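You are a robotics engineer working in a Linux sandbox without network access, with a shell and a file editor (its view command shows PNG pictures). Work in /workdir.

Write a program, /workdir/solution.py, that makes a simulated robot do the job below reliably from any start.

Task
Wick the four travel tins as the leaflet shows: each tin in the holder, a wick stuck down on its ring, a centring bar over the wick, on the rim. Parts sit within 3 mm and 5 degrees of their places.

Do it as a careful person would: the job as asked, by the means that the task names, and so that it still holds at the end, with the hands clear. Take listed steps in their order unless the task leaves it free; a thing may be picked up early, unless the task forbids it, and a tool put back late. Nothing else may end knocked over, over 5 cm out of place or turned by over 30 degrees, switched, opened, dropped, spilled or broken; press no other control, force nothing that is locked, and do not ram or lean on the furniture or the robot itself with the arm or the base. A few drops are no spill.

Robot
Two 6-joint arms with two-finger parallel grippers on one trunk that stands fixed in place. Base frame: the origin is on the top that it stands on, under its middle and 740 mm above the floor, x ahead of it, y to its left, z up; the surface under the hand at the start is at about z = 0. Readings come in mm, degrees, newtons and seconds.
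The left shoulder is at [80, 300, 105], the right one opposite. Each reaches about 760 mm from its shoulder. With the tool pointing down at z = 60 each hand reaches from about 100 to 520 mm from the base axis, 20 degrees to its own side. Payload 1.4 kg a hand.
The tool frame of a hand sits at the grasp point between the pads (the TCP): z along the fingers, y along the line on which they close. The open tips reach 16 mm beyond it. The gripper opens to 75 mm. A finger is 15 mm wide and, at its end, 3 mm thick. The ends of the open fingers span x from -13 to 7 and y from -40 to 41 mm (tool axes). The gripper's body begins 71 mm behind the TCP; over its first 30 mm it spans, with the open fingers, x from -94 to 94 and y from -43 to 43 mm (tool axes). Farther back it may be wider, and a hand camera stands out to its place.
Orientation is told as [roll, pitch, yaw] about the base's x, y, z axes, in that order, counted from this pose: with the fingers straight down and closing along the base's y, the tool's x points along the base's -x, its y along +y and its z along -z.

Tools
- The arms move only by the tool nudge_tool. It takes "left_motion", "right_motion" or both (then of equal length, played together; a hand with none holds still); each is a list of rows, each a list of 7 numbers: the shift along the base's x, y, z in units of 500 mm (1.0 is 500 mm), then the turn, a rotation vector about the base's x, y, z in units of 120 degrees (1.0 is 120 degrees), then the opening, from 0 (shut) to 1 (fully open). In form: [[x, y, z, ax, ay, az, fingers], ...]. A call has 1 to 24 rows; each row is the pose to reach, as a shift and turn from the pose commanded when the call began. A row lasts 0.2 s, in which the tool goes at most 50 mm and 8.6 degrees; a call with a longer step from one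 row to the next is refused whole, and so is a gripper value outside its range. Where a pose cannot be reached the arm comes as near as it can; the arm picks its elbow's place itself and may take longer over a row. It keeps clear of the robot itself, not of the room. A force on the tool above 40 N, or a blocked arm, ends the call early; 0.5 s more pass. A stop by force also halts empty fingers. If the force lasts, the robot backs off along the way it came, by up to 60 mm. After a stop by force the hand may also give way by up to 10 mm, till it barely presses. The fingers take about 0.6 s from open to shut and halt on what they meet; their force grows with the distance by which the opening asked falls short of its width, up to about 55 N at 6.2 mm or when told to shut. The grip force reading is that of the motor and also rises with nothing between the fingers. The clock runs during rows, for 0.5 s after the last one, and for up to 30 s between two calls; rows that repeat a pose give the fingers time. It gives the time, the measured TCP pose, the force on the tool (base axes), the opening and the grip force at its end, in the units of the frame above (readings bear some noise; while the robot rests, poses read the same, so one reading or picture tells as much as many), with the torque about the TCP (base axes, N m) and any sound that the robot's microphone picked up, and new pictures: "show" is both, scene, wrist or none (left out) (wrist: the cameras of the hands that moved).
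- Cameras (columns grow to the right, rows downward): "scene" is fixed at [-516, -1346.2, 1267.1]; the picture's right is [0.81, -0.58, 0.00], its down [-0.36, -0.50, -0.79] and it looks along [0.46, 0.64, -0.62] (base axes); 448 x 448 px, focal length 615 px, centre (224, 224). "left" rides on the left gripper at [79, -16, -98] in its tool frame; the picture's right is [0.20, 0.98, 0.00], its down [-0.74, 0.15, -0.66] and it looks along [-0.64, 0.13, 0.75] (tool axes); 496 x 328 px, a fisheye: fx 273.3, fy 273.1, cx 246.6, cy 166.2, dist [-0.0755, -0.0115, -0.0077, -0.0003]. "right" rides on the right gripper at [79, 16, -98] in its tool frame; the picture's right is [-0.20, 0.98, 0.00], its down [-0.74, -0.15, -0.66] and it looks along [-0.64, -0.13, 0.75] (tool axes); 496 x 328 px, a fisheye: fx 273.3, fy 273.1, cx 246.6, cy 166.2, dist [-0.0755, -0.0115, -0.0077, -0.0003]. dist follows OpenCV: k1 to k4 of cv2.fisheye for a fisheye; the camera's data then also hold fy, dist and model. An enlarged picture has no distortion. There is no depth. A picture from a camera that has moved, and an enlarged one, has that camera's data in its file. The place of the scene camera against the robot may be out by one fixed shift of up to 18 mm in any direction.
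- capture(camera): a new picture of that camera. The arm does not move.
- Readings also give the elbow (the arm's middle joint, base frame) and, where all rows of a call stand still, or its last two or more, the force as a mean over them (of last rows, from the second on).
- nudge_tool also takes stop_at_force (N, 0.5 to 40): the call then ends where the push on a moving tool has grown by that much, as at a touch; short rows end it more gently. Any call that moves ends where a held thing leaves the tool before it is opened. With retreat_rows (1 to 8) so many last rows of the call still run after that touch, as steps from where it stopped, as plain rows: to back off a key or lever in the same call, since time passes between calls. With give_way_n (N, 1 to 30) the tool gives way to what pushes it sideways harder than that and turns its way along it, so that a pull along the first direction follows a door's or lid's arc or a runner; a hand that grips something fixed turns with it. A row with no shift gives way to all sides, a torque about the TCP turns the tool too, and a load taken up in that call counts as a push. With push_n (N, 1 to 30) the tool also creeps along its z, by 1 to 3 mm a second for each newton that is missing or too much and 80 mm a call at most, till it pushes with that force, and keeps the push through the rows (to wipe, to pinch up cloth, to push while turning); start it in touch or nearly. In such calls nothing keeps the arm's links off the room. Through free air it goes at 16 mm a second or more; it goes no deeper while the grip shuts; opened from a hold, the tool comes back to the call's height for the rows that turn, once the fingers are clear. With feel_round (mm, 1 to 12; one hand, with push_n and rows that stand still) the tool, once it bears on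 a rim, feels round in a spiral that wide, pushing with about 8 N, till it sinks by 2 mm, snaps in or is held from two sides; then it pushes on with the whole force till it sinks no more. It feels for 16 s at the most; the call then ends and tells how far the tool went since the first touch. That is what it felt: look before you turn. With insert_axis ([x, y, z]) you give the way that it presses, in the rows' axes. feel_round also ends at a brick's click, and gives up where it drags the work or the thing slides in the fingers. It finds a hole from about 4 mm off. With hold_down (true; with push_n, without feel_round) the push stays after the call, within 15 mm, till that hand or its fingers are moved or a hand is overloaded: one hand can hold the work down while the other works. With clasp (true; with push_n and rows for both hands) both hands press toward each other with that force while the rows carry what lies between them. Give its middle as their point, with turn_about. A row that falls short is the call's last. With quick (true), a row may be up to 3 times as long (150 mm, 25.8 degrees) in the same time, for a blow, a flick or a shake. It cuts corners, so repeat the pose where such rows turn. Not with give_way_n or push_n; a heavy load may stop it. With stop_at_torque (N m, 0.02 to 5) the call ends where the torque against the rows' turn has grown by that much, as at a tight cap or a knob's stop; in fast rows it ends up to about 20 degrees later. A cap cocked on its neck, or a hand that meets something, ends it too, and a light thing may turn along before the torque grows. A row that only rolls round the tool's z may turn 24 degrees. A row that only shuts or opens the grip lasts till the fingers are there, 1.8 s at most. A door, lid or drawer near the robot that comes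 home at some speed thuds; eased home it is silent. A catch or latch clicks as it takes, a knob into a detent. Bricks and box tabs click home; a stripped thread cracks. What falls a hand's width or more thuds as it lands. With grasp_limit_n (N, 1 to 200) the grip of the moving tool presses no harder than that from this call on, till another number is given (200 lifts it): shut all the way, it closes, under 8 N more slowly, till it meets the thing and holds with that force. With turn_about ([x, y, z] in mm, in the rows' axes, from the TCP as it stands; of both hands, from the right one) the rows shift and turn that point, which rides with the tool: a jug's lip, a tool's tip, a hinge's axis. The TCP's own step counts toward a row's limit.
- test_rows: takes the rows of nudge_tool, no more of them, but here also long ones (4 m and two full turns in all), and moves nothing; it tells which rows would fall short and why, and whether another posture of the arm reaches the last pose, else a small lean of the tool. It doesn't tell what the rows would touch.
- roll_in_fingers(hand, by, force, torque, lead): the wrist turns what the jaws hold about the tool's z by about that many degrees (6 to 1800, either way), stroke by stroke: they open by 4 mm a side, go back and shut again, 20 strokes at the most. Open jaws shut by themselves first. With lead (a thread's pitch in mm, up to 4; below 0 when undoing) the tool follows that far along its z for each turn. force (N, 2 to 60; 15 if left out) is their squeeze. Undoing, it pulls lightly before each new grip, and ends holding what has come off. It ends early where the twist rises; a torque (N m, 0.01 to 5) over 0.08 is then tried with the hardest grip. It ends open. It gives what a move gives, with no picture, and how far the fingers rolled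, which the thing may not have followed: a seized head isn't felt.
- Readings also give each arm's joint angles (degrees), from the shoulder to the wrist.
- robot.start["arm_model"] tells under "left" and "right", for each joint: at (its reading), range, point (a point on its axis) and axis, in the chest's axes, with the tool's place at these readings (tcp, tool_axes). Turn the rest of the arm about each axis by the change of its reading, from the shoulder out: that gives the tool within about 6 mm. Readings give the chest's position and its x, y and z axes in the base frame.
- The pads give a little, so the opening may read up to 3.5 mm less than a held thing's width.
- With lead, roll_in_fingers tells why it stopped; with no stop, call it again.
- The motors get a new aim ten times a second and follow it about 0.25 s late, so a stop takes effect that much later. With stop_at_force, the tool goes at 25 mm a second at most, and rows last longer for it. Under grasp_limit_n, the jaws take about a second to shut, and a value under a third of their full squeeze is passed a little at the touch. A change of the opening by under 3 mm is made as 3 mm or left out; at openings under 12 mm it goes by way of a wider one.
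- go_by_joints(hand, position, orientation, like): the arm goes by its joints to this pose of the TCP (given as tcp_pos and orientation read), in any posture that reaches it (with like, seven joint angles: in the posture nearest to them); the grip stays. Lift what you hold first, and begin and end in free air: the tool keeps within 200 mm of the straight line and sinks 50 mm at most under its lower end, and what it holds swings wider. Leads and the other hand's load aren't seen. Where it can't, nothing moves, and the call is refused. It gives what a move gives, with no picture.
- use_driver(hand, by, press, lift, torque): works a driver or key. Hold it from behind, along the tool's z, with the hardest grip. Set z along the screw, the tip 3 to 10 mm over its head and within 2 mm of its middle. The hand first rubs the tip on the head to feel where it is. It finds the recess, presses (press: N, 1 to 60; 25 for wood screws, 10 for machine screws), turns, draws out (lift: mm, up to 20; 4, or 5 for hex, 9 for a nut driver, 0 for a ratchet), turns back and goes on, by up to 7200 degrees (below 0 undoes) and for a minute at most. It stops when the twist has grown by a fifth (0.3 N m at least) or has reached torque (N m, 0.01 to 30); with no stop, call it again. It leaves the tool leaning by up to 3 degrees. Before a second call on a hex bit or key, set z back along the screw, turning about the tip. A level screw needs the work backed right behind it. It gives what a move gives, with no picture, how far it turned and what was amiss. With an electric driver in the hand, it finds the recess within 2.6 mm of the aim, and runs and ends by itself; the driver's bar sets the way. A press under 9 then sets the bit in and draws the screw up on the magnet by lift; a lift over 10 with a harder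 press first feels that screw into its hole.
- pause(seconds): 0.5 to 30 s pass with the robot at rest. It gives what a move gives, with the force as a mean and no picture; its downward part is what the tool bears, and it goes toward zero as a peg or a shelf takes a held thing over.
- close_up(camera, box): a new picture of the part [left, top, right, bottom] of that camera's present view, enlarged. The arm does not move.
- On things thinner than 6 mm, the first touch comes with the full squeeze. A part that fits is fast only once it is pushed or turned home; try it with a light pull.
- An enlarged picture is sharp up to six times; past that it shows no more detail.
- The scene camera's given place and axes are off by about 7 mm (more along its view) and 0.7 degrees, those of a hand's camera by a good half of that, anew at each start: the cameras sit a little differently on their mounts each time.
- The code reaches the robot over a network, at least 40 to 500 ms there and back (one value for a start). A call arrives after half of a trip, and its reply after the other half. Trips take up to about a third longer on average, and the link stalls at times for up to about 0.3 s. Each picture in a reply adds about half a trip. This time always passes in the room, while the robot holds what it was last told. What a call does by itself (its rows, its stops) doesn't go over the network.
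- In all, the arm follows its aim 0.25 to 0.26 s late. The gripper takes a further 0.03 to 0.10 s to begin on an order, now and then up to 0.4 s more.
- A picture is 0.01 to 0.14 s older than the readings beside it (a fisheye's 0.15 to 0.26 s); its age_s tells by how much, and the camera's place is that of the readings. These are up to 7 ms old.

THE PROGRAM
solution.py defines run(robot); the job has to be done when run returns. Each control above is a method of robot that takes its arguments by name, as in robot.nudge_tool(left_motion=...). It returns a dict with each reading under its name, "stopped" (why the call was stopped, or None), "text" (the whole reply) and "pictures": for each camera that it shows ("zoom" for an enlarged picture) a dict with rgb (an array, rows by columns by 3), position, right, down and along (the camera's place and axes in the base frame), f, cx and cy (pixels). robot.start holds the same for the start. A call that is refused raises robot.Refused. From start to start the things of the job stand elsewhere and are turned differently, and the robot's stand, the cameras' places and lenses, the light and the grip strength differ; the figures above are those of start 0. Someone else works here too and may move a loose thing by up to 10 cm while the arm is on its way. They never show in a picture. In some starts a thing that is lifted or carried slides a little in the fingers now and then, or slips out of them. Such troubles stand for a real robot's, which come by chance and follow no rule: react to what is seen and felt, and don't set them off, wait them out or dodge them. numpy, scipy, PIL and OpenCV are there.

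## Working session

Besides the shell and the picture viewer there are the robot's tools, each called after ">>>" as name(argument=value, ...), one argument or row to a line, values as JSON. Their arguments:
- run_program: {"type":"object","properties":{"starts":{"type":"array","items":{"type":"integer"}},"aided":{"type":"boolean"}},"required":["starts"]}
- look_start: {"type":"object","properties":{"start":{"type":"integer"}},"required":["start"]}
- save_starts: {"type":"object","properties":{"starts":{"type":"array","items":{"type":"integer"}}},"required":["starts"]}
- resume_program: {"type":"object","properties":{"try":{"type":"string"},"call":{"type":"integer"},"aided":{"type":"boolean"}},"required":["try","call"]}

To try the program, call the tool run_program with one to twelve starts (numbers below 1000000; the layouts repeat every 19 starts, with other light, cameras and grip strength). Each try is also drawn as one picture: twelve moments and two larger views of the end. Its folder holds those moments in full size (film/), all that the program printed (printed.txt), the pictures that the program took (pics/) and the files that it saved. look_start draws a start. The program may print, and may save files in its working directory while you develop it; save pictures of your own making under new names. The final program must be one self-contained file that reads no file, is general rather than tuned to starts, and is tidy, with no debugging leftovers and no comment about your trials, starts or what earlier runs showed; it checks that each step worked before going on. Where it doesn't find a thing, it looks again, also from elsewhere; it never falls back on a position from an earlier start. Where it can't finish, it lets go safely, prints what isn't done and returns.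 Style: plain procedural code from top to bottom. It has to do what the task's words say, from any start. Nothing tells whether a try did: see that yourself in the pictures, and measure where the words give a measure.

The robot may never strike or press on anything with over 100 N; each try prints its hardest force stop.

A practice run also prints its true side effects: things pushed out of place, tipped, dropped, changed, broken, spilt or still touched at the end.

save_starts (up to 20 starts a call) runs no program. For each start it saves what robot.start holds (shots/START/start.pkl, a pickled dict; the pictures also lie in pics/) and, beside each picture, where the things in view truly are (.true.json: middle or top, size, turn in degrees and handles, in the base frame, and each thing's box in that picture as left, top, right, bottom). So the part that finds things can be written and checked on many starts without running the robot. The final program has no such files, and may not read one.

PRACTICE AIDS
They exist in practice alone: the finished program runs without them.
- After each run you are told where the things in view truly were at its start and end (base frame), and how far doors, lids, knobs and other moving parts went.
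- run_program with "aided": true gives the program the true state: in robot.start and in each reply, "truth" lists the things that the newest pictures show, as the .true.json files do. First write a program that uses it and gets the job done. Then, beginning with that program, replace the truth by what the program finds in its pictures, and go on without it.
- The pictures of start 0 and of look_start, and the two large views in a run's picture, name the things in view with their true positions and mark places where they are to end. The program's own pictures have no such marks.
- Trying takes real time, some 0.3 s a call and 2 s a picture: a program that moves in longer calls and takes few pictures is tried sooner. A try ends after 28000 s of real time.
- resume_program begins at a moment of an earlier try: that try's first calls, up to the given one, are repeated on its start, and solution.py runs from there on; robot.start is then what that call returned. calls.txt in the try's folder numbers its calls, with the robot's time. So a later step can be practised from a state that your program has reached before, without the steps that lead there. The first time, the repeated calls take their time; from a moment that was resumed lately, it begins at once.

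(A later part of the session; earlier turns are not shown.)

```bash
cd /workdir/dev; ls -la; wc -l p*.py dbg.py; cat p1_base.py
```

```text
total 24452
drwxr-xr-x 4 agent agent    4096 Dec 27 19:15 .
drwxr-xr-x 7 agent agent    4096 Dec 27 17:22 ..
-rw-r--r-- 1 agent agent     256 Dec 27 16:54 Tscene4.npy
-rw-r--r-- 1 agent agent     194 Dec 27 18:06 build.sh
-rw-r--r-- 1 agent agent    1068 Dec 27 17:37 c1.py
-rw-r--r-- 1 agent agent     300 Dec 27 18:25 c10.py
-rw-r--r-- 1 agent agent    1331 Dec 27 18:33 c11.py
-rw-r--r-- 1 agent agent     718 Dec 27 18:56 c12.py
-rw-r--r-- 1 agent agent    1197 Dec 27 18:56 c13.py
-rw-r--r-- 1 agent agent    1838 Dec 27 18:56 c14.py
-rw-r--r-- 1 agent agent    1165 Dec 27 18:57 c15.py
-rw-r--r-- 1 agent agent     907 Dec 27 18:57 c16.py
-rw-r--r-- 1 agent agent     982 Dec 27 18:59 c17.py
-rw-r--r-- 1 agent agent    1329 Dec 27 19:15 c18.py
-rw-r--r-- 1 agent agent    1694 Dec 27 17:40 c2.py
-rw-r--r-- 1 agent agent     693 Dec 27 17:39 c3.py
-rw-r--r-- 1 agent agent    1117 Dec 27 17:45 c4.py
-rw-r--r-- 1 agent agent    1832 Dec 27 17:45 c5.py
-rw-r--r-- 1 agent agent     961 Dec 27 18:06 c6.py
-rw-r--r-- 1 agent agent    1985 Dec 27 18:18 c7.py
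-rw-r--r-- 1 agent agent     847 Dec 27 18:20 c8.py
-rw-r--r-- 1 agent agent    1467 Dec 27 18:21 c9.py
-rw-r--r-- 1 agent agent 1299926 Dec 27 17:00 cal.pkl
-rw-r--r-- 1 agent agent 3904640 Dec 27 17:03 comp_10_left.npy
-rw-r--r-- 1 agent agent 3904640 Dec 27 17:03 comp_10_right.npy
-rw-r--r-- 1 agent agent 3904640 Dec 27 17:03 comp_1_left.npy
-rw-r--r-- 1 agent agent 3904640 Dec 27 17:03 comp_1_right.npy
-rw-r--r-- 1 agent agent 3904640 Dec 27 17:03 comp_4_left.npy
-rw-r--r-- 1 agent agent 3904640 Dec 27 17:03 comp_4_right.npy
-rw-r--r-- 1 agent agent    1862 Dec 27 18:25 dbg.py
-rw-r--r-- 1 agent agent    1116 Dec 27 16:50 e1.py
-rw-r--r-- 1 agent agent    1909 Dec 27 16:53 e2.py
-rw-r--r-- 1 agent agent    1473 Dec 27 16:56 e3.py
-rw-r--r-- 1 agent agent    1771 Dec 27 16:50 explib.py
-rw-r--r-- 1 agent agent    3254 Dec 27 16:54 geo.py
-rw-r--r-- 1 agent agent    1803 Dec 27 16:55 kin.py
-rw-r--r-- 1 agent agent    1179 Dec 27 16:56 kinpart.py
-rw-r--r-- 1 agent agent    1219 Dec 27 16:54 m1.py
-rw-r--r-- 1 agent agent    1341 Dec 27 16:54 m2.py
-rw-r--r-- 1 agent agent    1185 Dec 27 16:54 m3.py
-rw-r--r-- 1 agent agent    1998 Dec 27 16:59 m4.py
-rw-r--r-- 1 agent agent    2646 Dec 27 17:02 m5.py
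-rw-r--r-- 1 agent agent     816 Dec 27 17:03 m6.py
-rw-r--r-- 1 agent agent     834 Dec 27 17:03 m7.py
-rw-r--r-- 1 agent agent    1728 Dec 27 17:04 m8.py
-rw-r--r-- 1 agent agent    1890 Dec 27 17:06 m9.py
-rw-r--r-- 1 agent agent     759 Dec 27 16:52 mont.py
-rw-r--r-- 1 agent agent    1389 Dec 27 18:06 off.py
drwxr-xr-x 2 agent agent    4096 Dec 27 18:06 old
-rw-r--r-- 1 agent agent   16174 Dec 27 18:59 p1_base.py
-rw-r--r-- 1 agent agent   11277 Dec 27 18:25 p2_edges.py
-rw-r--r-- 1 agent agent    5630 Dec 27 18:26 p3_find.py
-rw-r--r-- 1 agent agent    5988 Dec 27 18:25 p4_measure.py
-rw-r--r-- 1 agent agent   12466 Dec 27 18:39 p5_plan.py
-rw-r--r-- 1 agent agent   19689 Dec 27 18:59 p6_steps.py
-rw-r--r-- 1 agent agent     988 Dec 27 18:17 show.py
-rw-r--r-- 1 agent agent     640 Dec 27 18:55 su.py
-rw-r--r-- 1 agent agent     303 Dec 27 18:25 sub.py
-rw-r--r-- 1 agent agent     942 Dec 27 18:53 tr.py
-rw-r--r-- 1 agent agent     664 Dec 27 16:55 truth.py
drwxr-xr-x 2 agent agent    4096 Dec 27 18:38 v1
-rw-r--r-- 1 agent agent    1743 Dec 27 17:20 x0.py
-rw-r--r-- 1 agent agent    1254 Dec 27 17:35 x1.py
-rw-r--r-- 1 agent agent    1329 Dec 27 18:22 x2.py
  406 p1_base.py
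  219 p2_edges.py
  111 p3_find.py
  109 p4_measure.py
  224 p5_plan.py
  454 p6_steps.py
   35 dbg.py
 1558 total
import cv2
import numpy as np
from scipy.ndimage import distance_transform_edt, gaussian_filter, map_coordinates
from scipy.optimize import linear_sum_assignment
from scipy.spatial.transform import Rotation

# Sizes of the parts, in mm.
HOLDER_TOP, POCKET_FLOOR, POCKET_RADIUS, POCKET_PITCH = 16.0, 6.0, 29.6, 90.0
TIN_RADIUS, TIN_HEIGHT, TIN_FLOOR, RING_INSIDE, RING_OUTSIDE = 29.25, 37.6, 4.0, 8.6, 10.05
WICK_LENGTH, WICK_RADIUS, TAB_RADIUS, TAB_TOP, PLATE_TOP = 90.0, 1.45, 7.7, 2.0, 6.0
BAR_HEIGHT, HUB_RADIUS, HOLE_RADIUS, ARM_LENGTH, ARM_HALF_WIDTH, ARM_TOP, LIP_DEPTH = 22.0, 9.0, 2.4, 35.5, 7.0, 9.0, 6.0

HANDS = ("left", "right")
JOINTS = [0, 1, 3, 4, 5, 6]
TOOL_DOWN = np.diag([-1.0, 1.0, -1.0])
FINGERTIP = (6.0, 39.0, 14.6)

WORLD = {}
ARMS = {}


class Setback(Exception):
    """A step did not work out."""


# ---------------------------------------------------------------- geometry

def turn(vector):
    """Rotation matrix of a rotation vector in degrees."""
    return Rotation.from_rotvec(vector, degrees=True).as_matrix()


def turn_vector(matrix):
    return Rotation.from_matrix(matrix).as_rotvec(degrees=True)


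def frame(position=(0, 0, 0), rotation=None):
    pose = np.eye(4)
    pose[:3, 3] = position
    if rotation is not None:
        pose[:3, :3] = rotation
    return pose


def inverse(pose):
    return frame(-pose[:3, :3].T @ pose[:3, 3], pose[:3, :3].T)


def apply(pose, points):
    return np.asarray(points, float) @ pose[:3, :3].T + pose[:3, 3]


def nudged(pose, change):
    """The pose shifted by change[:3] and turned about its own origin by change[3:6]."""
    return frame(pose[:3, 3] + change[:3], turn(change[3:6]) @ pose[:3, :3])


def shifted(pose, shift):
    return frame(pose[:3, 3] + shift, pose[:3, :3])


def difference(pose, other):
    """The change that leads from other to pose."""
    return np.r_[pose[:3, 3] - other[:3, 3], turn_vector(pose[:3, :3] @ other[:3, :3].T)]


def tool_pose(position, heading, tilt):
    """Fingers down, closing across the heading, their tips swung towards it by tilt."""
    return frame(position, turn([0, 0, heading]) @ turn([0, -tilt, 0]) @ TOOL_DOWN)


def wrap(angle, period=360.0):
    return (angle + period / 2) % period - period / 2


def bearing(vector):
    return np.degrees(np.arctan2(vector[1], vector[0]))


def unit(vector):
    return vector / (np.linalg.norm(vector, axis=-1, keepdims=True) + 1e-12)


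def squared_up(matrix):
    left, _, right = np.linalg.svd(matrix)
    return left @ right


# ---------------------------------------------------------------- the arms

def set_up_arm(hand):
    start = WORLD["robot"].start
    model = start["arm_model"][hand]
    chest = np.array(start["chest position"])
    side = 1.0 if hand == "right" else -1.0
    mount = squared_up([[-0.203 * side, -0.7385, -0.643], [0.9792, -0.153 * side, -0.1332 * side], [0, -0.6567, 0.7542]])
    points = np.array(model["point"])[JOINTS] + chest
    ARMS[hand] = {
        "at": np.array(model["at"])[JOINTS],
        "range": np.array(model["range"])[JOINTS],
        "points": points,
        "axes": unit(np.array(model["axis"])[JOINTS]),
        "tool": frame(model["tcp"] + chest, squared_up(np.array(model["tool_axes"]).T)),
        "base": points[0, :2],
        "nominal mount": frame([79, 16.3 * side, -98], mount),
        "mount": frame([79, 16.3 * side, -98], mount),
        "errors": USUAL_ERRORS,
        "spread": np.diag(ERROR_SIZES ** 2),
        "views": [],
        "opening": 1.0,
        "held": None,
        "parked": False,
    }


def forward(hand, angles):
    """Tool poses, joint axes and joint points for rows of joint angles."""
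    arm = ARMS[hand]
    angles = np.atleast_2d(angles)
    poses = np.tile(np.eye(4), (len(angles), 1, 1))
    axes, points = [], []
    for axis, point, change in zip(arm["axes"], arm["points"], (angles - arm["at"]).T):
        axes.append(poses[:, :3, :3] @ axis)
        points.append(poses[:, :3, :3] @ point + poses[:, :3, 3])
        step = np.tile(np.eye(4), (len(angles), 1, 1))
        step[:, :3, :3] = turn(change[:, None] * axis)
        step[:, :3, 3] = point - step[:, :3, :3] @ point
        poses = poses @ step
    return poses @ arm["tool"], np.stack(axes, 1), np.stack(points, 1)


def joint_angles(hand, poses):
    """Joint angles for tool poses, and whether they reach them."""
    arm = ARMS[hand]
    poses = np.asarray(poses).reshape(-1, 4, 4)
    wrist = poses[:, :3, 3] + poses[:, :3, :3] @ [-44, 0, -166]
    around = np.degrees(np.arctan2(wrist[:, 1] - arm["base"][1], wrist[:, 0] - arm["base"][0]))
    heading = np.degrees(np.arctan2(-poses[:, 0, 1], poses[:, 1, 1]))
    angles = np.tile([0.0, 20, 90, 60, 90, 0], (len(poses), 1))
    angles[:, 0] = around * arm["axes"][0, 2]
    angles[:, 5] = wrap(heading - around) * np.sign(arm["axes"][0, 2]) * -1
    for _ in range(14):
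        reached, axes, points = forward(hand, angles)
        twist = np.radians(turn_vector(poses[:, :3, :3] @ reached[:, :3, :3].transpose(0, 2, 1)))
        miss = np.c_[poses[:, :3, 3] - reached[:, :3, 3], 200 * twist]
        rates = np.concatenate([np.cross(axes, reached[:, None, :3, 3] - points), 200 * axes], 2)
        step = np.degrees(np.linalg.solve(rates @ rates.transpose(0, 2, 1) + 20 * np.eye(6), rates @ miss[..., None])[..., 0])
        angles += step / np.maximum(1, np.abs(step).max(1, keepdims=True) / 25)
        angles[:, 2] = np.maximum(angles[:, 2], 12)
    return angles, np.linalg.norm(miss, axis=1) < 1


def read_pose(hand):
    now = WORLD["now"]
    rotation = Rotation.from_euler("xyz", now[hand + "_orientation"], degrees=True).as_matrix()
    return frame(now[hand + "_tcp_pos"], rotation @ TOOL_DOWN)


def read_angles(hand):
    return np.array(WORLD["now"][hand + "_joint angles"])[JOINTS]


# The readings' errors: six joint offsets, three joints' sag, the arm's place and the camera's.
ERROR_SIZES = np.array([1.0, 1.0, 1.0, 3.0, 2.5, 4.0, 0.15, 0.25, 0.4,
                        20.0, 20.0, 3.0, 0.1, 0.15, 2.5, 4.0, 4.0, 4.0, 0.25, 0.25, 0.25])
USUAL_ERRORS = np.r_[np.zeros(6), 0.05, 0.1, 0.4, np.zeros(12)]
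VIEW_SCATTER = np.array([0.7, 0.7, 0.5, 0.12, 0.12, 0.15])


def joint_offsets(hand, angles, errors):
    """By how much the joints truly stand off their readings."""
    poses, axes, points = forward(hand, angles)
    weights = [(points[:, 1] + points[:, 2]) / 2, (points[:, 2] + points[:, 3]) / 2, points[:, 4],
               poses[:, :3, 3] + poses[:, :3, :3] @ [-40, 0, -120]]
    offsets = np.tile(errors[:6], (len(poses), 1))
    for joint in (1, 2, 3):
        for centre, mass in list(zip(weights, (1.2, 1.0, 0.6, 0.8)))[joint - 1:]:
            moment = np.cross(centre - points[:, joint], [0, 0, -0.00981 * mass])
            offsets[:, joint] += errors[5 + joint] * (moment * axes[:, joint]).sum(1)
    return offsets


def base_shift(hand, errors):
    base = frame([*ARMS[hand]["base"], 0])
    return nudged(base, errors[9:15]) @ inverse(base)


def correction(hand, angles, errors):
    """The transforms that take the read tool pose to the true one, for rows of joint angles."""
    return true_poses(hand, angles, errors) @ np.linalg.inv(forward(hand, angles)[0])


def camera_mount(hand, errors):
    return nudged(ARMS[hand]["nominal mount"], errors[15:21])


def true_pose(hand):
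    return correction(hand, read_angles(hand), ARMS[hand]["errors"])[0] @ read_pose(hand)


def true_poses(hand, angles, errors):
    return base_shift(hand, errors) @ forward(hand, angles + joint_offsets(hand, angles, errors))[0]


def base_of(hand):
    return apply(base_shift(hand, ARMS[hand]["errors"]), [*ARMS[hand]["base"], 0])


def posture(hand, poses):
    """Joint readings for true tool poses, and for each the degrees left to the nearest joint limit."""
    arm = ARMS[hand]
    angles, reached = joint_angles(hand, inverse(base_shift(hand, arm["errors"])) @ poses)
    angles -= joint_offsets(hand, angles, arm["errors"])
    margin = np.minimum(angles - arm["range"][:, 0], arm["range"][:, 1] - angles)
    margin[:, 2] = np.minimum(margin[:, 2], (angles[:, 2] - 28) / 2)
    return angles, np.where(reached, margin.min(1), -30)


def reading_for(hand, pose):
    """What the tool's pose has to read for the tool to be at this true pose."""
    return inverse(correction(hand, posture(hand, pose)[0], ARMS[hand]["errors"])[0]) @ pose


def model_cameras(hand, views, errors):
    angles = np.array([view["angles"] for view in views])
    return correction(hand, angles, errors) @ np.array([view["read"] for view in views]) @ camera_mount(hand, errors)


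def camera_rates(hand, views):
    """The modelled camera poses of the views, and how they change with each of the errors."""
    errors = ARMS[hand]["errors"]
    cameras = model_cameras(hand, views, errors)
    rates = np.zeros((len(views), 6, len(errors)))
    for k in range(len(errors)):
        moved = model_cameras(hand, views, errors + 0.01 * np.eye(len(errors))[k])
        rates[:, :3, k] = (moved[:, :3, 3] - cameras[:, :3, 3]) / 0.01
        rates[:, 3:, k] = turn_vector(moved[:, :3, :3] @ cameras[:, :3, :3].transpose(0, 2, 1)) / 0.01
    return cameras, rates


def calibrate(hand):
    """Fit the arm's errors to all views in which the holder told where the camera was."""
    arm = ARMS[hand]
    for _ in range(3):
        normal = np.diag(ERROR_SIZES ** -2.0)
        pull = normal @ (USUAL_ERRORS - arm["errors"])
        if arm["views"]:
            for view, camera, rates in zip(arm["views"], *camera_rates(hand, arm["views"])):
                weight = np.linalg.inv(view["spread"] + np.diag(VIEW_SCATTER ** 2))
                miss = difference(view["camera"], camera)
                weight = weight / (1 + (miss @ weight @ miss / 30 if view.get("used") else 0))
                normal += rates.T @ weight @ rates
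                pull += rates.T @ weight @ miss
                view["used"] = True
        if "tips" in arm:
            def tip_places(errors):
                return apply(inverse(camera_mount(hand, errors)), fingertips()).ravel()
            rates = np.array([tip_places(arm["errors"] + step) - tip_places(arm["errors"] - step)
                              for step in 0.01 * np.eye(len(pull))]).T / 0.02
            normal += rates.T @ rates / 0.1
            pull += rates.T @ (arm["tips"].ravel() - tip_places(arm["errors"])) / 0.1
        arm["spread"] = np.linalg.inv(normal)
        arm["errors"] = arm["errors"] + arm["spread"] @ pull
    arm["mount"] = camera_mount(hand, arm["errors"])


def fingertips():
    return np.array([FINGERTIP, FINGERTIP]) * [[1, -1, 1], [1, 1, 1]]


def call(name, **arguments):
    """Use one of the robot's controls and keep its readings."""
    robot = WORLD["robot"]
    try:
        reply = getattr(robot, name)(**arguments)
    except robot.Refused as refusal:
        raise Setback(f"{name} was refused ({refusal})") from refusal
    if "left_tcp_pos" in reply:
        WORLD["now"] = reply
    return reply


def play(hand, readings, **options):
    """One call that takes the tool's reading through these poses, from the one it has."""
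    here = read_pose(hand)
    readings = [*between(here, readings[0], 48, 8.4)[:-1], *readings][:24]
    rows = [[*(change[:3] / 500), *(change[3:] / 120), ARMS[hand]["opening"]]
            for change in (difference(reading, here) for reading in readings)]
    reply = call("nudge_tool", **{hand + "_motion": np.round(rows, 6).tolist()}, **options)
    held = ARMS[hand]["held"]
    if held:
        held["pose"] = true_pose(hand) @ held["grip"]
        if not grips(hand, held["kind"]):
            ARMS[hand]["held"] = None
            raise Setback(f"the {held['kind']} slipped out of the fingers")
    if reply["stopped"] and "stop_at_force" not in options:
        raise Setback(f"the {hand} hand was stopped on its way")
    return reply


def grips(hand, kind):
    """Whether the fingers stand as far apart as they do on such a thing."""
    least, most = KINDS[kind]["width"]
    return least < WORLD["now"][hand + "_opening"] < most


def between(start, goal, step, angle=7):
    """Poses on the straight way to the goal, at most step mm and angle degrees apart."""
    change = difference(goal, start)
    count = int(max(1, np.ceil(np.linalg.norm(change[:3]) / step), np.ceil(np.linalg.norm(change[3:]) / angle)))
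    return [nudged(start, change * (k + 1) / count) for k in range(count)]


def follow(hand, readings, **options):
    while True:
        reply = play(hand, readings[:14], **options)
        readings = readings[14:]
        if reply["stopped"] or not len(readings):
            return reply


def move(hand, goal, step=30, **options):
    """Go straight to a true pose."""
    return follow(hand, between(read_pose(hand), reading_for(hand, goal), step), **options)


def settle(hand, goal, within=0.8):
    """Go to a true pose, and make up for what the soft joints fall short."""
    for _ in range(4):
        miss = difference(goal, true_pose(hand))
        if np.linalg.norm(miss * [1, 1, 0.4, 1, 1, 0.6]) < within:
            return
        move(hand, goal)


def set_fingers(hand, width, **options):
    if ARMS[hand]["opening"] != width / 75:
        ARMS[hand]["opening"] = width / 75
        play(hand, [read_pose(hand)] * 2, **options)


# ---------------------------------------------------------------- pictures

def pixels(view, points):
    """Where points given in the camera's frame lie in the picture."""
    x, y, z = np.moveaxis(np.asarray(points, float), -1, 0)
    if view.get("model") == "fisheye":
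        radius = np.hypot(x, y) + 1e-9
        angle = np.minimum(np.arctan2(radius, z), 1.3)
        scale = angle * np.polyval([*view["dist"][::-1], 1], angle ** 2) / radius
    else:
        scale = 1 / np.maximum(z, 1e-3)
    return np.stack([view["cx"] + view["f"] * scale * x, view["cy"] + view.get("fy", view["f"]) * scale * y], -1)


def project(view, points):
    return pixels(view, apply(inverse(view["camera"]), points))


def rays(view, places):
    """Unit directions in the camera's frame through places of the picture."""
    flat = (np.asarray(places, float) - [view["cx"], view["cy"]]) / [view["f"], view.get("fy", view["f"])]
    if view.get("model") != "fisheye":
        return unit(np.concatenate([flat, np.ones_like(flat[..., :1])], -1))
    bent = angle = np.linalg.norm(flat, axis=-1, keepdims=True)
    for _ in range(8):
        angle = np.minimum(bent / np.polyval([*view["dist"][::-1], 1], angle ** 2), 1.3)
    return np.concatenate([np.sin(angle) * unit(flat), np.cos(angle)], -1)


def on_level(view, places, height):
    """The points at this height that the places of the picture show."""
    camera = view["camera"]
    ways = rays(view, places) @ camera[:3, :3].T
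    return camera[:3, 3] + ways * (height - camera[2, 3]) / np.minimum(ways[..., 2:], -0.02)


def sample(image, places):
    return map_coordinates(image, [places[..., 1] - 0.5, places[..., 0] - 0.5], order=1, mode="nearest")


def in_picture(view, places, border=0):
    height, width = view["rgb"].shape[:2]
    return ((places > border) & (places < [width - border, height - border])).all(-1)


def as_view(hand, picture):
    view = dict(picture, hand=hand, angles=read_angles(hand), read=read_pose(hand), opening=WORLD["now"][hand + "_opening"])
    view["camera"] = true_pose(hand) @ ARMS[hand]["mount"]
    view["image"] = gaussian_filter(picture["rgb"].astype(np.float32), (0.6, 0.6, 0))
    return view


def look(hand):
    return as_view(hand, call("capture", camera=hand)["pictures"][hand])


def look_closer(hand, points, border=8):
    """An enlarged picture that holds these points."""
    lens = WORLD["robot"].start["pictures"][hand]
    size = np.array(lens["rgb"].shape[1::-1])
    places = pixels(lens, apply(inverse(true_pose(hand) @ ARMS[hand]["mount"]), points))
    half = np.clip(np.ptp(places, axis=0).max() / 2 + border, 42, size[1] / 2 - 1)
    middle = np.clip((places.min(0) + places.max(0)) / 2, half, size - half)
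    box = [int(value) for value in np.r_[middle - half, middle + half]]
    return as_view(hand, call("close_up", camera=hand, box=box)["pictures"]["zoom"])
```

```bash
cd /workdir/dev; cat p2_edges.py p3_find.py
```

```text
# ---------------------------------------------------------------- fitting shapes to edges

# How an edge shows: colour weights, and whether it is a step down outwards or any step.
WOOD_EDGE = (0.8, 0.2, 0.0, "down")
HOLE_EDGE = (-0.8, -0.2, 0.0, "down")
RIM_EDGE = (0.0, 0.2, 0.8, "down")
LIGHT_EDGE = (0.33, 0.33, 0.33, "down")
DARK_EDGE = (-0.33, -0.33, -0.33, "down")
ORANGE_EDGE = (0.7, -0.9, 0.0, "down")
ANY_EDGE = (1.0, 1.0, 1.0, "any")


def circle(centre, radius, count, look_as):
    angle = (np.arange(count) + 0.5) * 2 * np.pi / count
    outward = np.c_[np.cos(angle), np.sin(angle), np.zeros(count)]
    return centre + radius * outward, np.cross([0, 0, 1], outward), look_as


def line(start, end, count, look_as):
    start, end = np.array(start, float), np.array(end, float)
    share = (np.arange(count)[:, None] + 0.5) / count
    return start + share * (end - start), np.tile(unit(end - start), (count, 1)), look_as


def rectangle(half_x, half_y, height, spacing, look_as):
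    corners = np.array([[half_x, -half_y, height], [half_x, half_y, height], [-half_x, half_y, height], [-half_x, -half_y, height]])
    return [line(a, b, int(np.linalg.norm(b - a) / spacing), look_as) for a, b in zip(corners, np.roll(corners, -1, 0))]


def only(edge, keep):
    return edge[0][keep], edge[1][keep], edge[2]


def outline_mask(view, bodies, grow=3):
    """Mask of the picture's parts that these convex sets of points cover."""
    mask = np.zeros(view["rgb"].shape[:2], np.uint8)
    for body in bodies:
        points = apply(inverse(view["camera"]), body)
        if points[:, 2].max() > 10:
            places = np.clip(pixels(view, points), -3000, 3000)
            cv2.fillConvexPoly(mask, cv2.convexHull(np.round(places - 0.5).astype(np.int32)), 1)
    return cv2.dilate(mask, np.ones((2 * grow + 1, 2 * grow + 1), np.uint8)) > 0


def cylinder(radius, low, high, count=16):
    return np.vstack([circle([0, 0, z], radius, count, None)[0] for z in (low, high)])


def hand_mask(view):
    """Where the hand's own fingers and body, or the lens's rim, hide the room."""
    hand = view["hand"]
    tool = view["camera"] @ inverse(ARMS[hand]["mount"])
    half = view["opening"] / 2
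    sections = [(16, -3, 6.5, 3), (-4, -13, 7.5, 8), (-30, -30, 9, 21), (-52, -45, 10, 32), (-71, -58, 10, 32)]
    bodies = []
    for side in (-1, 1):
        rings = [[(x, side * (half + y), z) for x in (back, front) for y in (0, thick)] for z, back, front, thick in sections]
        bodies += [apply(tool, a + b) for a, b in zip(rings, rings[1:])]
    bodies += [apply(tool, [(x, y, z) for x in (-60, 15) for y in (edge, edge + 20) for z in (-69, -95)]) for edge in range(-60, 60, 20)]
    mask = outline_mask(view, bodies, int(round(view["f"] / 130)))
    if view.get("model") == "fisheye":
        rows, columns = np.indices(mask.shape)
        mask |= np.hypot(columns - view["cx"], rows - view["cy"]) > 246
    return mask


def joined(edges):
    """The points, tangents and looks of all these edges."""
    looks = [edge[2] for edge in edges for _ in edge[0]]
    return np.vstack([edge[0] for edge in edges]), np.vstack([edge[1] for edge in edges]), looks


def edges_in_picture(view, points, tangents):
    """For edge points in the camera's frame, their places and the directions along and across the edge."""
    places = pixels(view, points)
    along = unit(pixels(view, points + 0.1 * tangents) - places)
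    return places, along, along[..., ::-1] * [-1, 1]


def colours_at(image, places):
    return np.stack([sample(image[..., channel], places) for channel in range(3)], -1)


def edge_strength(steps, looks):
    """How well colour steps, in one row for each edge point, fit the edges' looks."""
    weights, any_step = np.array([each[:3] for each in looks]), np.array([each[3] == "any" for each in looks])
    return np.where(any_step[:, None], np.linalg.norm(steps, axis=-1) / 1.7, (steps * weights[:, None]).sum(-1))


def rough_fits(view, edges, poses, blur):
    """How near the edges come to those of the blurred picture, at each of many poses in the camera's frame."""
    points, tangents, looks = joined(edges)
    turns = poses[:, :3, :3].transpose(0, 2, 1)
    places, _, outward = edges_in_picture(view, points @ turns + poses[:, None, :3, 3], tangents @ turns)
    image = cv2.GaussianBlur(view["image"], (0, 0), blur)
    steps = colours_at(image, places - blur * outward) - colours_at(image, places + blur * outward)
    return np.tanh(abs(edge_strength(steps.transpose(1, 0, 2), looks)) / (0.25 * image.mean())).mean(0)


def find_edges(view, points, tangents, looks, reach, hidden):
    """For each model point (in the camera's frame), the picture's edge nearest across it."""
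    places, along, outward = edges_in_picture(view, points, tangents)
    offsets = np.arange(-reach - 2, reach + 2.01, 0.5)
    grid = places[:, None] + outward[:, None] * offsets[:, None]
    profile = sum(colours_at(view["image"], grid + k * along[:, None]) for k in (-1.2, 0, 1.2)) / 3
    response = edge_strength(profile[:, 2:-6] - profile[:, 6:-2], looks)
    offsets = offsets[4:-4]
    peak = np.zeros(response.shape, bool)
    peak[:, 1:-1] = (response[:, 1:-1] >= response[:, :-2]) & (response[:, 1:-1] > response[:, 2:])
    peak &= sample(hidden.astype(np.uint8), grid[:, 4:-4]) == 0
    best = np.clip(np.where(peak, response * np.exp(-0.7 * (offsets / reach) ** 2), 0).argmax(1), 1, len(offsets) - 2)
    rows = np.arange(len(points))
    before, at, after = (response[rows, best + k] for k in (-1, 0, 1))
    offset = offsets[best] + 0.25 * np.clip((before - after) / np.minimum(before - 2 * at + after, -1e-6), -1, 1)
    visible = in_picture(view, places, 4) & (points[:, 2] > 10) & (sample(hidden.astype(np.uint8), places) == 0)
    found = visible & peak[rows, best] & (at > 2 + 0.04 * profile.mean((1, 2)))
    return places + outward * offset[:, None], outward, found, visible


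def fit_shape(view, edges, placing, spread, reaches, hidden, start=None, noise=1.2):
    """Find the parameters with which placing(parameters) puts the edges, in the camera's frame, on those of the picture.

    spread is the parameters' covariance beforehand. Gives the parameters, the information that the picture adds,
    the number of edge points that agree and their share of the visible ones."""
    points, tangents, looks = joined(edges)
    prior = np.linalg.inv(spread)
    values = np.zeros(len(prior)) if start is None else np.array(start, float)
    for reach in reaches:
        pose = placing(values)
        targets, outward, found, visible = find_edges(view, apply(pose, points), tangents @ pose[:3, :3].T, looks, reach, hidden)

        def misses(values):
            return ((pixels(view, apply(placing(values), points[found])) - targets[found]) * outward[found]).sum(1)

        rates = np.array([misses(values + step) - misses(values) for step in 0.01 * np.eye(len(values))]).T / 0.01
        for scale in (reach / 2, reach / 3, reach / 4, reach / 5):
            miss = misses(values)
            weight = 1 / (1 + (miss / max(scale, 0.5)) ** 2) ** 2 / noise ** 2
            information = rates.T @ (rates * weight[:, None])
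            values = values - np.linalg.solve(information + prior, rates.T @ (weight * miss) + prior @ values)
    agree = int((np.abs(misses(values)) < max(0.8, 0.3 * view["f"] / np.linalg.norm(placing(values)[:3, 3]))).sum())
    return values, information, agree, agree / max(visible.sum(), 1)


def pocket(index):
    """Middle of a pocket, on the table's level."""
    return apply(WORLD["holder"], [0, (index - 1.5) * POCKET_PITCH, 0])


def holder_edges():
    edges = rectangle(45, 195, HOLDER_TOP, 6, WOOD_EDGE)
    edges += [circle([32 * a, 182 * b, HOLDER_TOP + 0.3], 3.9, 8, ANY_EDGE) for a in (-1, 1) for b in (-1, 1)]
    for index in range(4):
        if not in_pocket(index):
            edges.append(circle([0, (index - 1.5) * POCKET_PITCH, HOLDER_TOP], POCKET_RADIUS, 40, HOLE_EDGE))
    return edges


def update_camera(view):
    view["camera"] = model_cameras(view["hand"], [view], ARMS[view["hand"]]["errors"])[0]


def learn_from(view, change, spread):
    """Learn the arm's errors from a view whose camera was found off by a change, with this covariance."""
    sighting = {"angles": view["angles"], "read": view["read"], "camera": nudged(view["camera"], change), "spread": spread}
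    ARMS[view["hand"]]["views"].append(sighting)
    calibrate(view["hand"])
    update_camera(view)


def sight_holder(view):
    """Find the holder's edges in a view and learn from them. Gives its pose as seen from there, or None."""
    hand = view["hand"]
    update_camera(view)
    hidden = hand_mask(view) | outline_mask(view, [body for thing in WORLD["things"] for body in bodies_of(thing)])
    rates = camera_rates(hand, [view])[1][0]
    spread = rates @ ARMS[hand]["spread"] @ rates.T + np.diag(VIEW_SCATTER ** 2)
    guess = view["camera"]

    def placing(change):
        return inverse(nudged(guess, change)) @ WORLD["holder"]

    doubt = view["f"] * (np.radians(np.sqrt(np.trace(spread[3:, 3:]))) + np.sqrt(np.trace(spread[:3, :3])) / 300)
    reaches = [reach for reach in (24, 16, 10) if reach < 3 * doubt] + [6, 4, 3, 2, 2]
    starts = np.random.default_rng(0).multivariate_normal(np.zeros(6), spread, int(min(doubt // 2, 14)))
    fits = [fit_shape(view, holder_edges(), placing, spread, reaches, hidden, start) for start in [None, *starts]]
    change, information, agree, share = max(fits, key=lambda fit: fit[2])
    if share < 0.65 or agree < (130 if doubt > 10 else 50):
        return None
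    own_spread = np.linalg.inv(information + 1e-4 * np.eye(6))
    own_change = own_spread @ (information + np.linalg.inv(spread)) @ change
    learn_from(view, own_change, own_spread)
    return view["camera"] @ placing(change)


def find_fingertips(hand, views):
    """Where the open fingers' tips lie in the camera's frame, from the mean of several pictures."""
    view, mount = views[0], ARMS[hand]["nominal mount"]
    mean = np.mean([each["rgb"] for each in views], 0).max(2).astype(np.float32)
    places = []
    for tip in apply(inverse(mount), fingertips()):
        corner = (pixels(view, tip) - [32, 28]).astype(int)
        patch = cv2.resize(mean[corner[1]:corner[1] + 72, corner[0]:corner[0] + 64], None, fx=6, fy=6, interpolation=cv2.INTER_CUBIC)
        threshold = np.percentile(patch, [8, 45]).mean()
        for _ in range(2):
            _, labels, stats, _ = cv2.connectedComponentsWithStats((patch < threshold).astype(np.uint8))
            rows, columns = np.nonzero(labels == 1 + stats[1:, 4].argmax())
            top = rows < rows.min() + 15
            x, y = int(columns[top].mean()), int(rows[top].mean())
            threshold = np.percentile(patch[max(0, y - 36):y + 48, max(0, x - 36):x + 36], [8, 65]).mean()
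        places.append(corner + (np.array([columns[top].mean(), rows[top].mean()]) + 0.5) / 6)
    ways = rays(view, places)
    across = mount[:3, :3].T @ [0, 2 * FINGERTIP[1], 0]
    lengths, miss = np.linalg.lstsq(np.c_[-ways[0], ways[1]], across, rcond=None)[:2]
    tips = ways * lengths[:, None]
    if miss[0] < 1.5 ** 2 and np.linalg.norm(apply(mount, tips) - fingertips(), axis=1).max() < 20:
        ARMS[hand]["tips"] = tips


# ---------------------------------------------------------------- finding things by colour

GREEN, GREY, WARM, REDNESS, LIGHT, SEEN = range(6)
TABLE_MIDDLE, TABLE_HALF = (300, 0), (440, 840)


def learn_table_colour(hand, views):
    colours = np.vstack([view["image"][~hand_mask(view)][::7] for view in views])
    green = (colours[:, 1] > 1.1 * colours[:, 0]) & (colours[:, 1] > colours[:, 2]) & (colours[:, 1] > 25)
    ARMS[hand]["table colour"] = np.median(colours[green], 0)


def colour_classes(view):
    """Layers for the colours and the brightness, told against the table's, and for what the hand does not hide."""
    if "classes" not in view:
        logs = np.log((view["image"] + 3) / (ARMS[view["hand"]]["table colour"] + 3))
        light = logs[..., 1]
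        red, blue = logs[..., 0] - light, logs[..., 2] - light
        seen = ~hand_mask(view)
        lit = logs.max(-1) > -0.55
        grey = (red < 0.53) & (blue > -0.21)
        layers = [(red < 0.17) & (light > -1.0), (red >= 0.17) & grey & lit, (red >= 0.17) & ~grey & lit,
                  np.clip(red, 0, 1) * lit, np.clip((light + 1) / 2.5, 0, 1), 1]
        view["classes"] = np.stack([layer * seen * 255 for layer in layers], -1).astype(np.uint8)
    return view["classes"]


def top_view(views, height, middle=TABLE_MIDDLE, half=TABLE_HALF, cell=2):
    """The places of a level grid, and the share of each colour that the views show there."""
    axes = [np.arange(centre - span, centre + span + 1, cell) for centre, span in zip(middle[:2], half)]
    grid = np.stack(np.meshgrid(*axes, [height], indexing="ij"), -1)[:, :, 0].astype(np.float32)
    shares = np.zeros((*grid.shape[:2], 6), np.float32)
    for view in views:
        points = apply(inverse(view["camera"]), grid)
        places = (pixels(view, points) - 0.5).astype(np.float32)
        distance = np.linalg.norm(points, axis=-1)
        weight = (300 / distance) ** 5 * (points[..., 2] > 0.4 * distance)
        classes = colour_classes(view)
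        shares += np.dstack([cv2.remap(classes[..., k:k + 3].copy(), places, None, cv2.INTER_LINEAR) for k in (0, 3)]) * weight[..., None] / 255
    return grid, shares / (shares[..., SEEN:] + 0.002)


def stencil(half_length, half_width, yaw, cell, round_ends=False):
    """A turned rectangle, or a disc, that sums to one."""
    reach = int(np.hypot(half_length, half_width) / cell) + 1
    x, y = np.mgrid[-reach:reach + 1, -reach:reach + 1] * cell
    along, across = turn([0, 0, -yaw])[:2, :2] @ [x.ravel(), y.ravel()]
    inside = half_length - np.hypot(along, across) if round_ends else np.minimum(half_length - abs(along), half_width - abs(across))
    return np.clip(inside / cell + 0.5, 0, 1).reshape(x.shape).astype(np.float32)


def best_places(grid, scores, least, apart):
    """Poses at the peaks of score maps, one map for each yaw, the best first."""
    yaws = list(scores)
    stack = np.array([scores[yaw] for yaw in yaws])
    score, found = stack.max(0), []
    while score.max() > least and len(found) < 12:
        peak = np.unravel_index(score.argmax(), score.shape)
        found.append((float(score[peak]), frame([*grid[peak][:2], 0], turn([0, 0, yaws[stack[:, peak[0], peak[1]].argmax()]]))))
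        score = np.where(np.linalg.norm(grid - grid[peak], axis=-1) < apart, 0, score)
    return found


def shape_means(shares, inside, outside, size, band, yaw, cell, round_ends=False):
    """At each place the mean of some layers within a shape, and of others in a band round it."""
    near, far = (stencil(size[0] + width, size[1] + width, yaw, cell, round_ends) for width in band)
    kernels = stencil(*size, yaw, cell, round_ends), far - np.pad(near, (len(far) - len(near)) // 2)
    means = []
    for layers, kernel in zip((inside, outside), kernels):
        part, seen = (cv2.filter2D(shares[..., chosen].sum(-1), -1, kernel / kernel.sum(), borderType=cv2.BORDER_CONSTANT)
                      for chosen in (layers, [SEEN]))
        means.append(part / np.maximum(seen, 0.75))
    return np.array(means)


def spot_holder(views):
    grid, shares = top_view(views, HOLDER_TOP, cell=5)
    scores = {yaw: shape_means(shares, [GREY, WARM], [GREEN], (195, 45), (6, 26), yaw, 5).prod(0) for yaw in range(0, 180, 2)}
    return best_places(grid, scores, 0.5, 200)


def spot_tins(views, *window):
    grid, shares = top_view(views, TIN_HEIGHT, *window)
    score = shape_means(shares, [GREY], [GREEN, WARM], (27, 27), (4, 12), 0, 2, True).prod(0)
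    return best_places(grid, {0: score}, 0.55, 50)


def spot_bars(views, *window):
    grid, shares = top_view(views, 10, *window)
    on_table = cv2.blur(shares[..., GREEN], (70, 70)) > 0.15
    scores = {}
    for yaw in range(0, 180, 6):
        bar, around = shape_means(shares, [REDNESS], [REDNESS], (34, 6), (5, 11), yaw, 2)
        scores[yaw] = (bar - around) * (bar > 0.5) * on_table
    return best_places(grid, scores, 0.46, 45)


def spot_plate(views, *window):
    grid, shares = top_view(views, PLATE_TOP, *window, cell=4)
    scores = {yaw: shape_means(shares, [GREY, WARM], [GREEN], (98, 28), (4, 12), yaw, 4).prod(0) for yaw in range(0, 180, 3)}
    return best_places(grid, scores, 0.62, 150)


def spot_wicks(views, *window):
    grid, shares = top_view(views, PLATE_TOP + 1, *window)
    tab, around = shape_means(shares, [LIGHT], [LIGHT], (6, 6), (3, 8), 0, 2, True)
    on_plate = shape_means(shares, [GREY, WARM], [GREY, WARM], (6, 6), (3, 8), 0, 2, True).prod(0)
    on_plate *= (abs(apply(inverse(WORLD["plate"]), grid)[..., :2]) < (92, 22)).all(-1)
    return best_places(grid, {0: (around - tab) * 5 * on_plate ** 4}, 0.4, 25)
```

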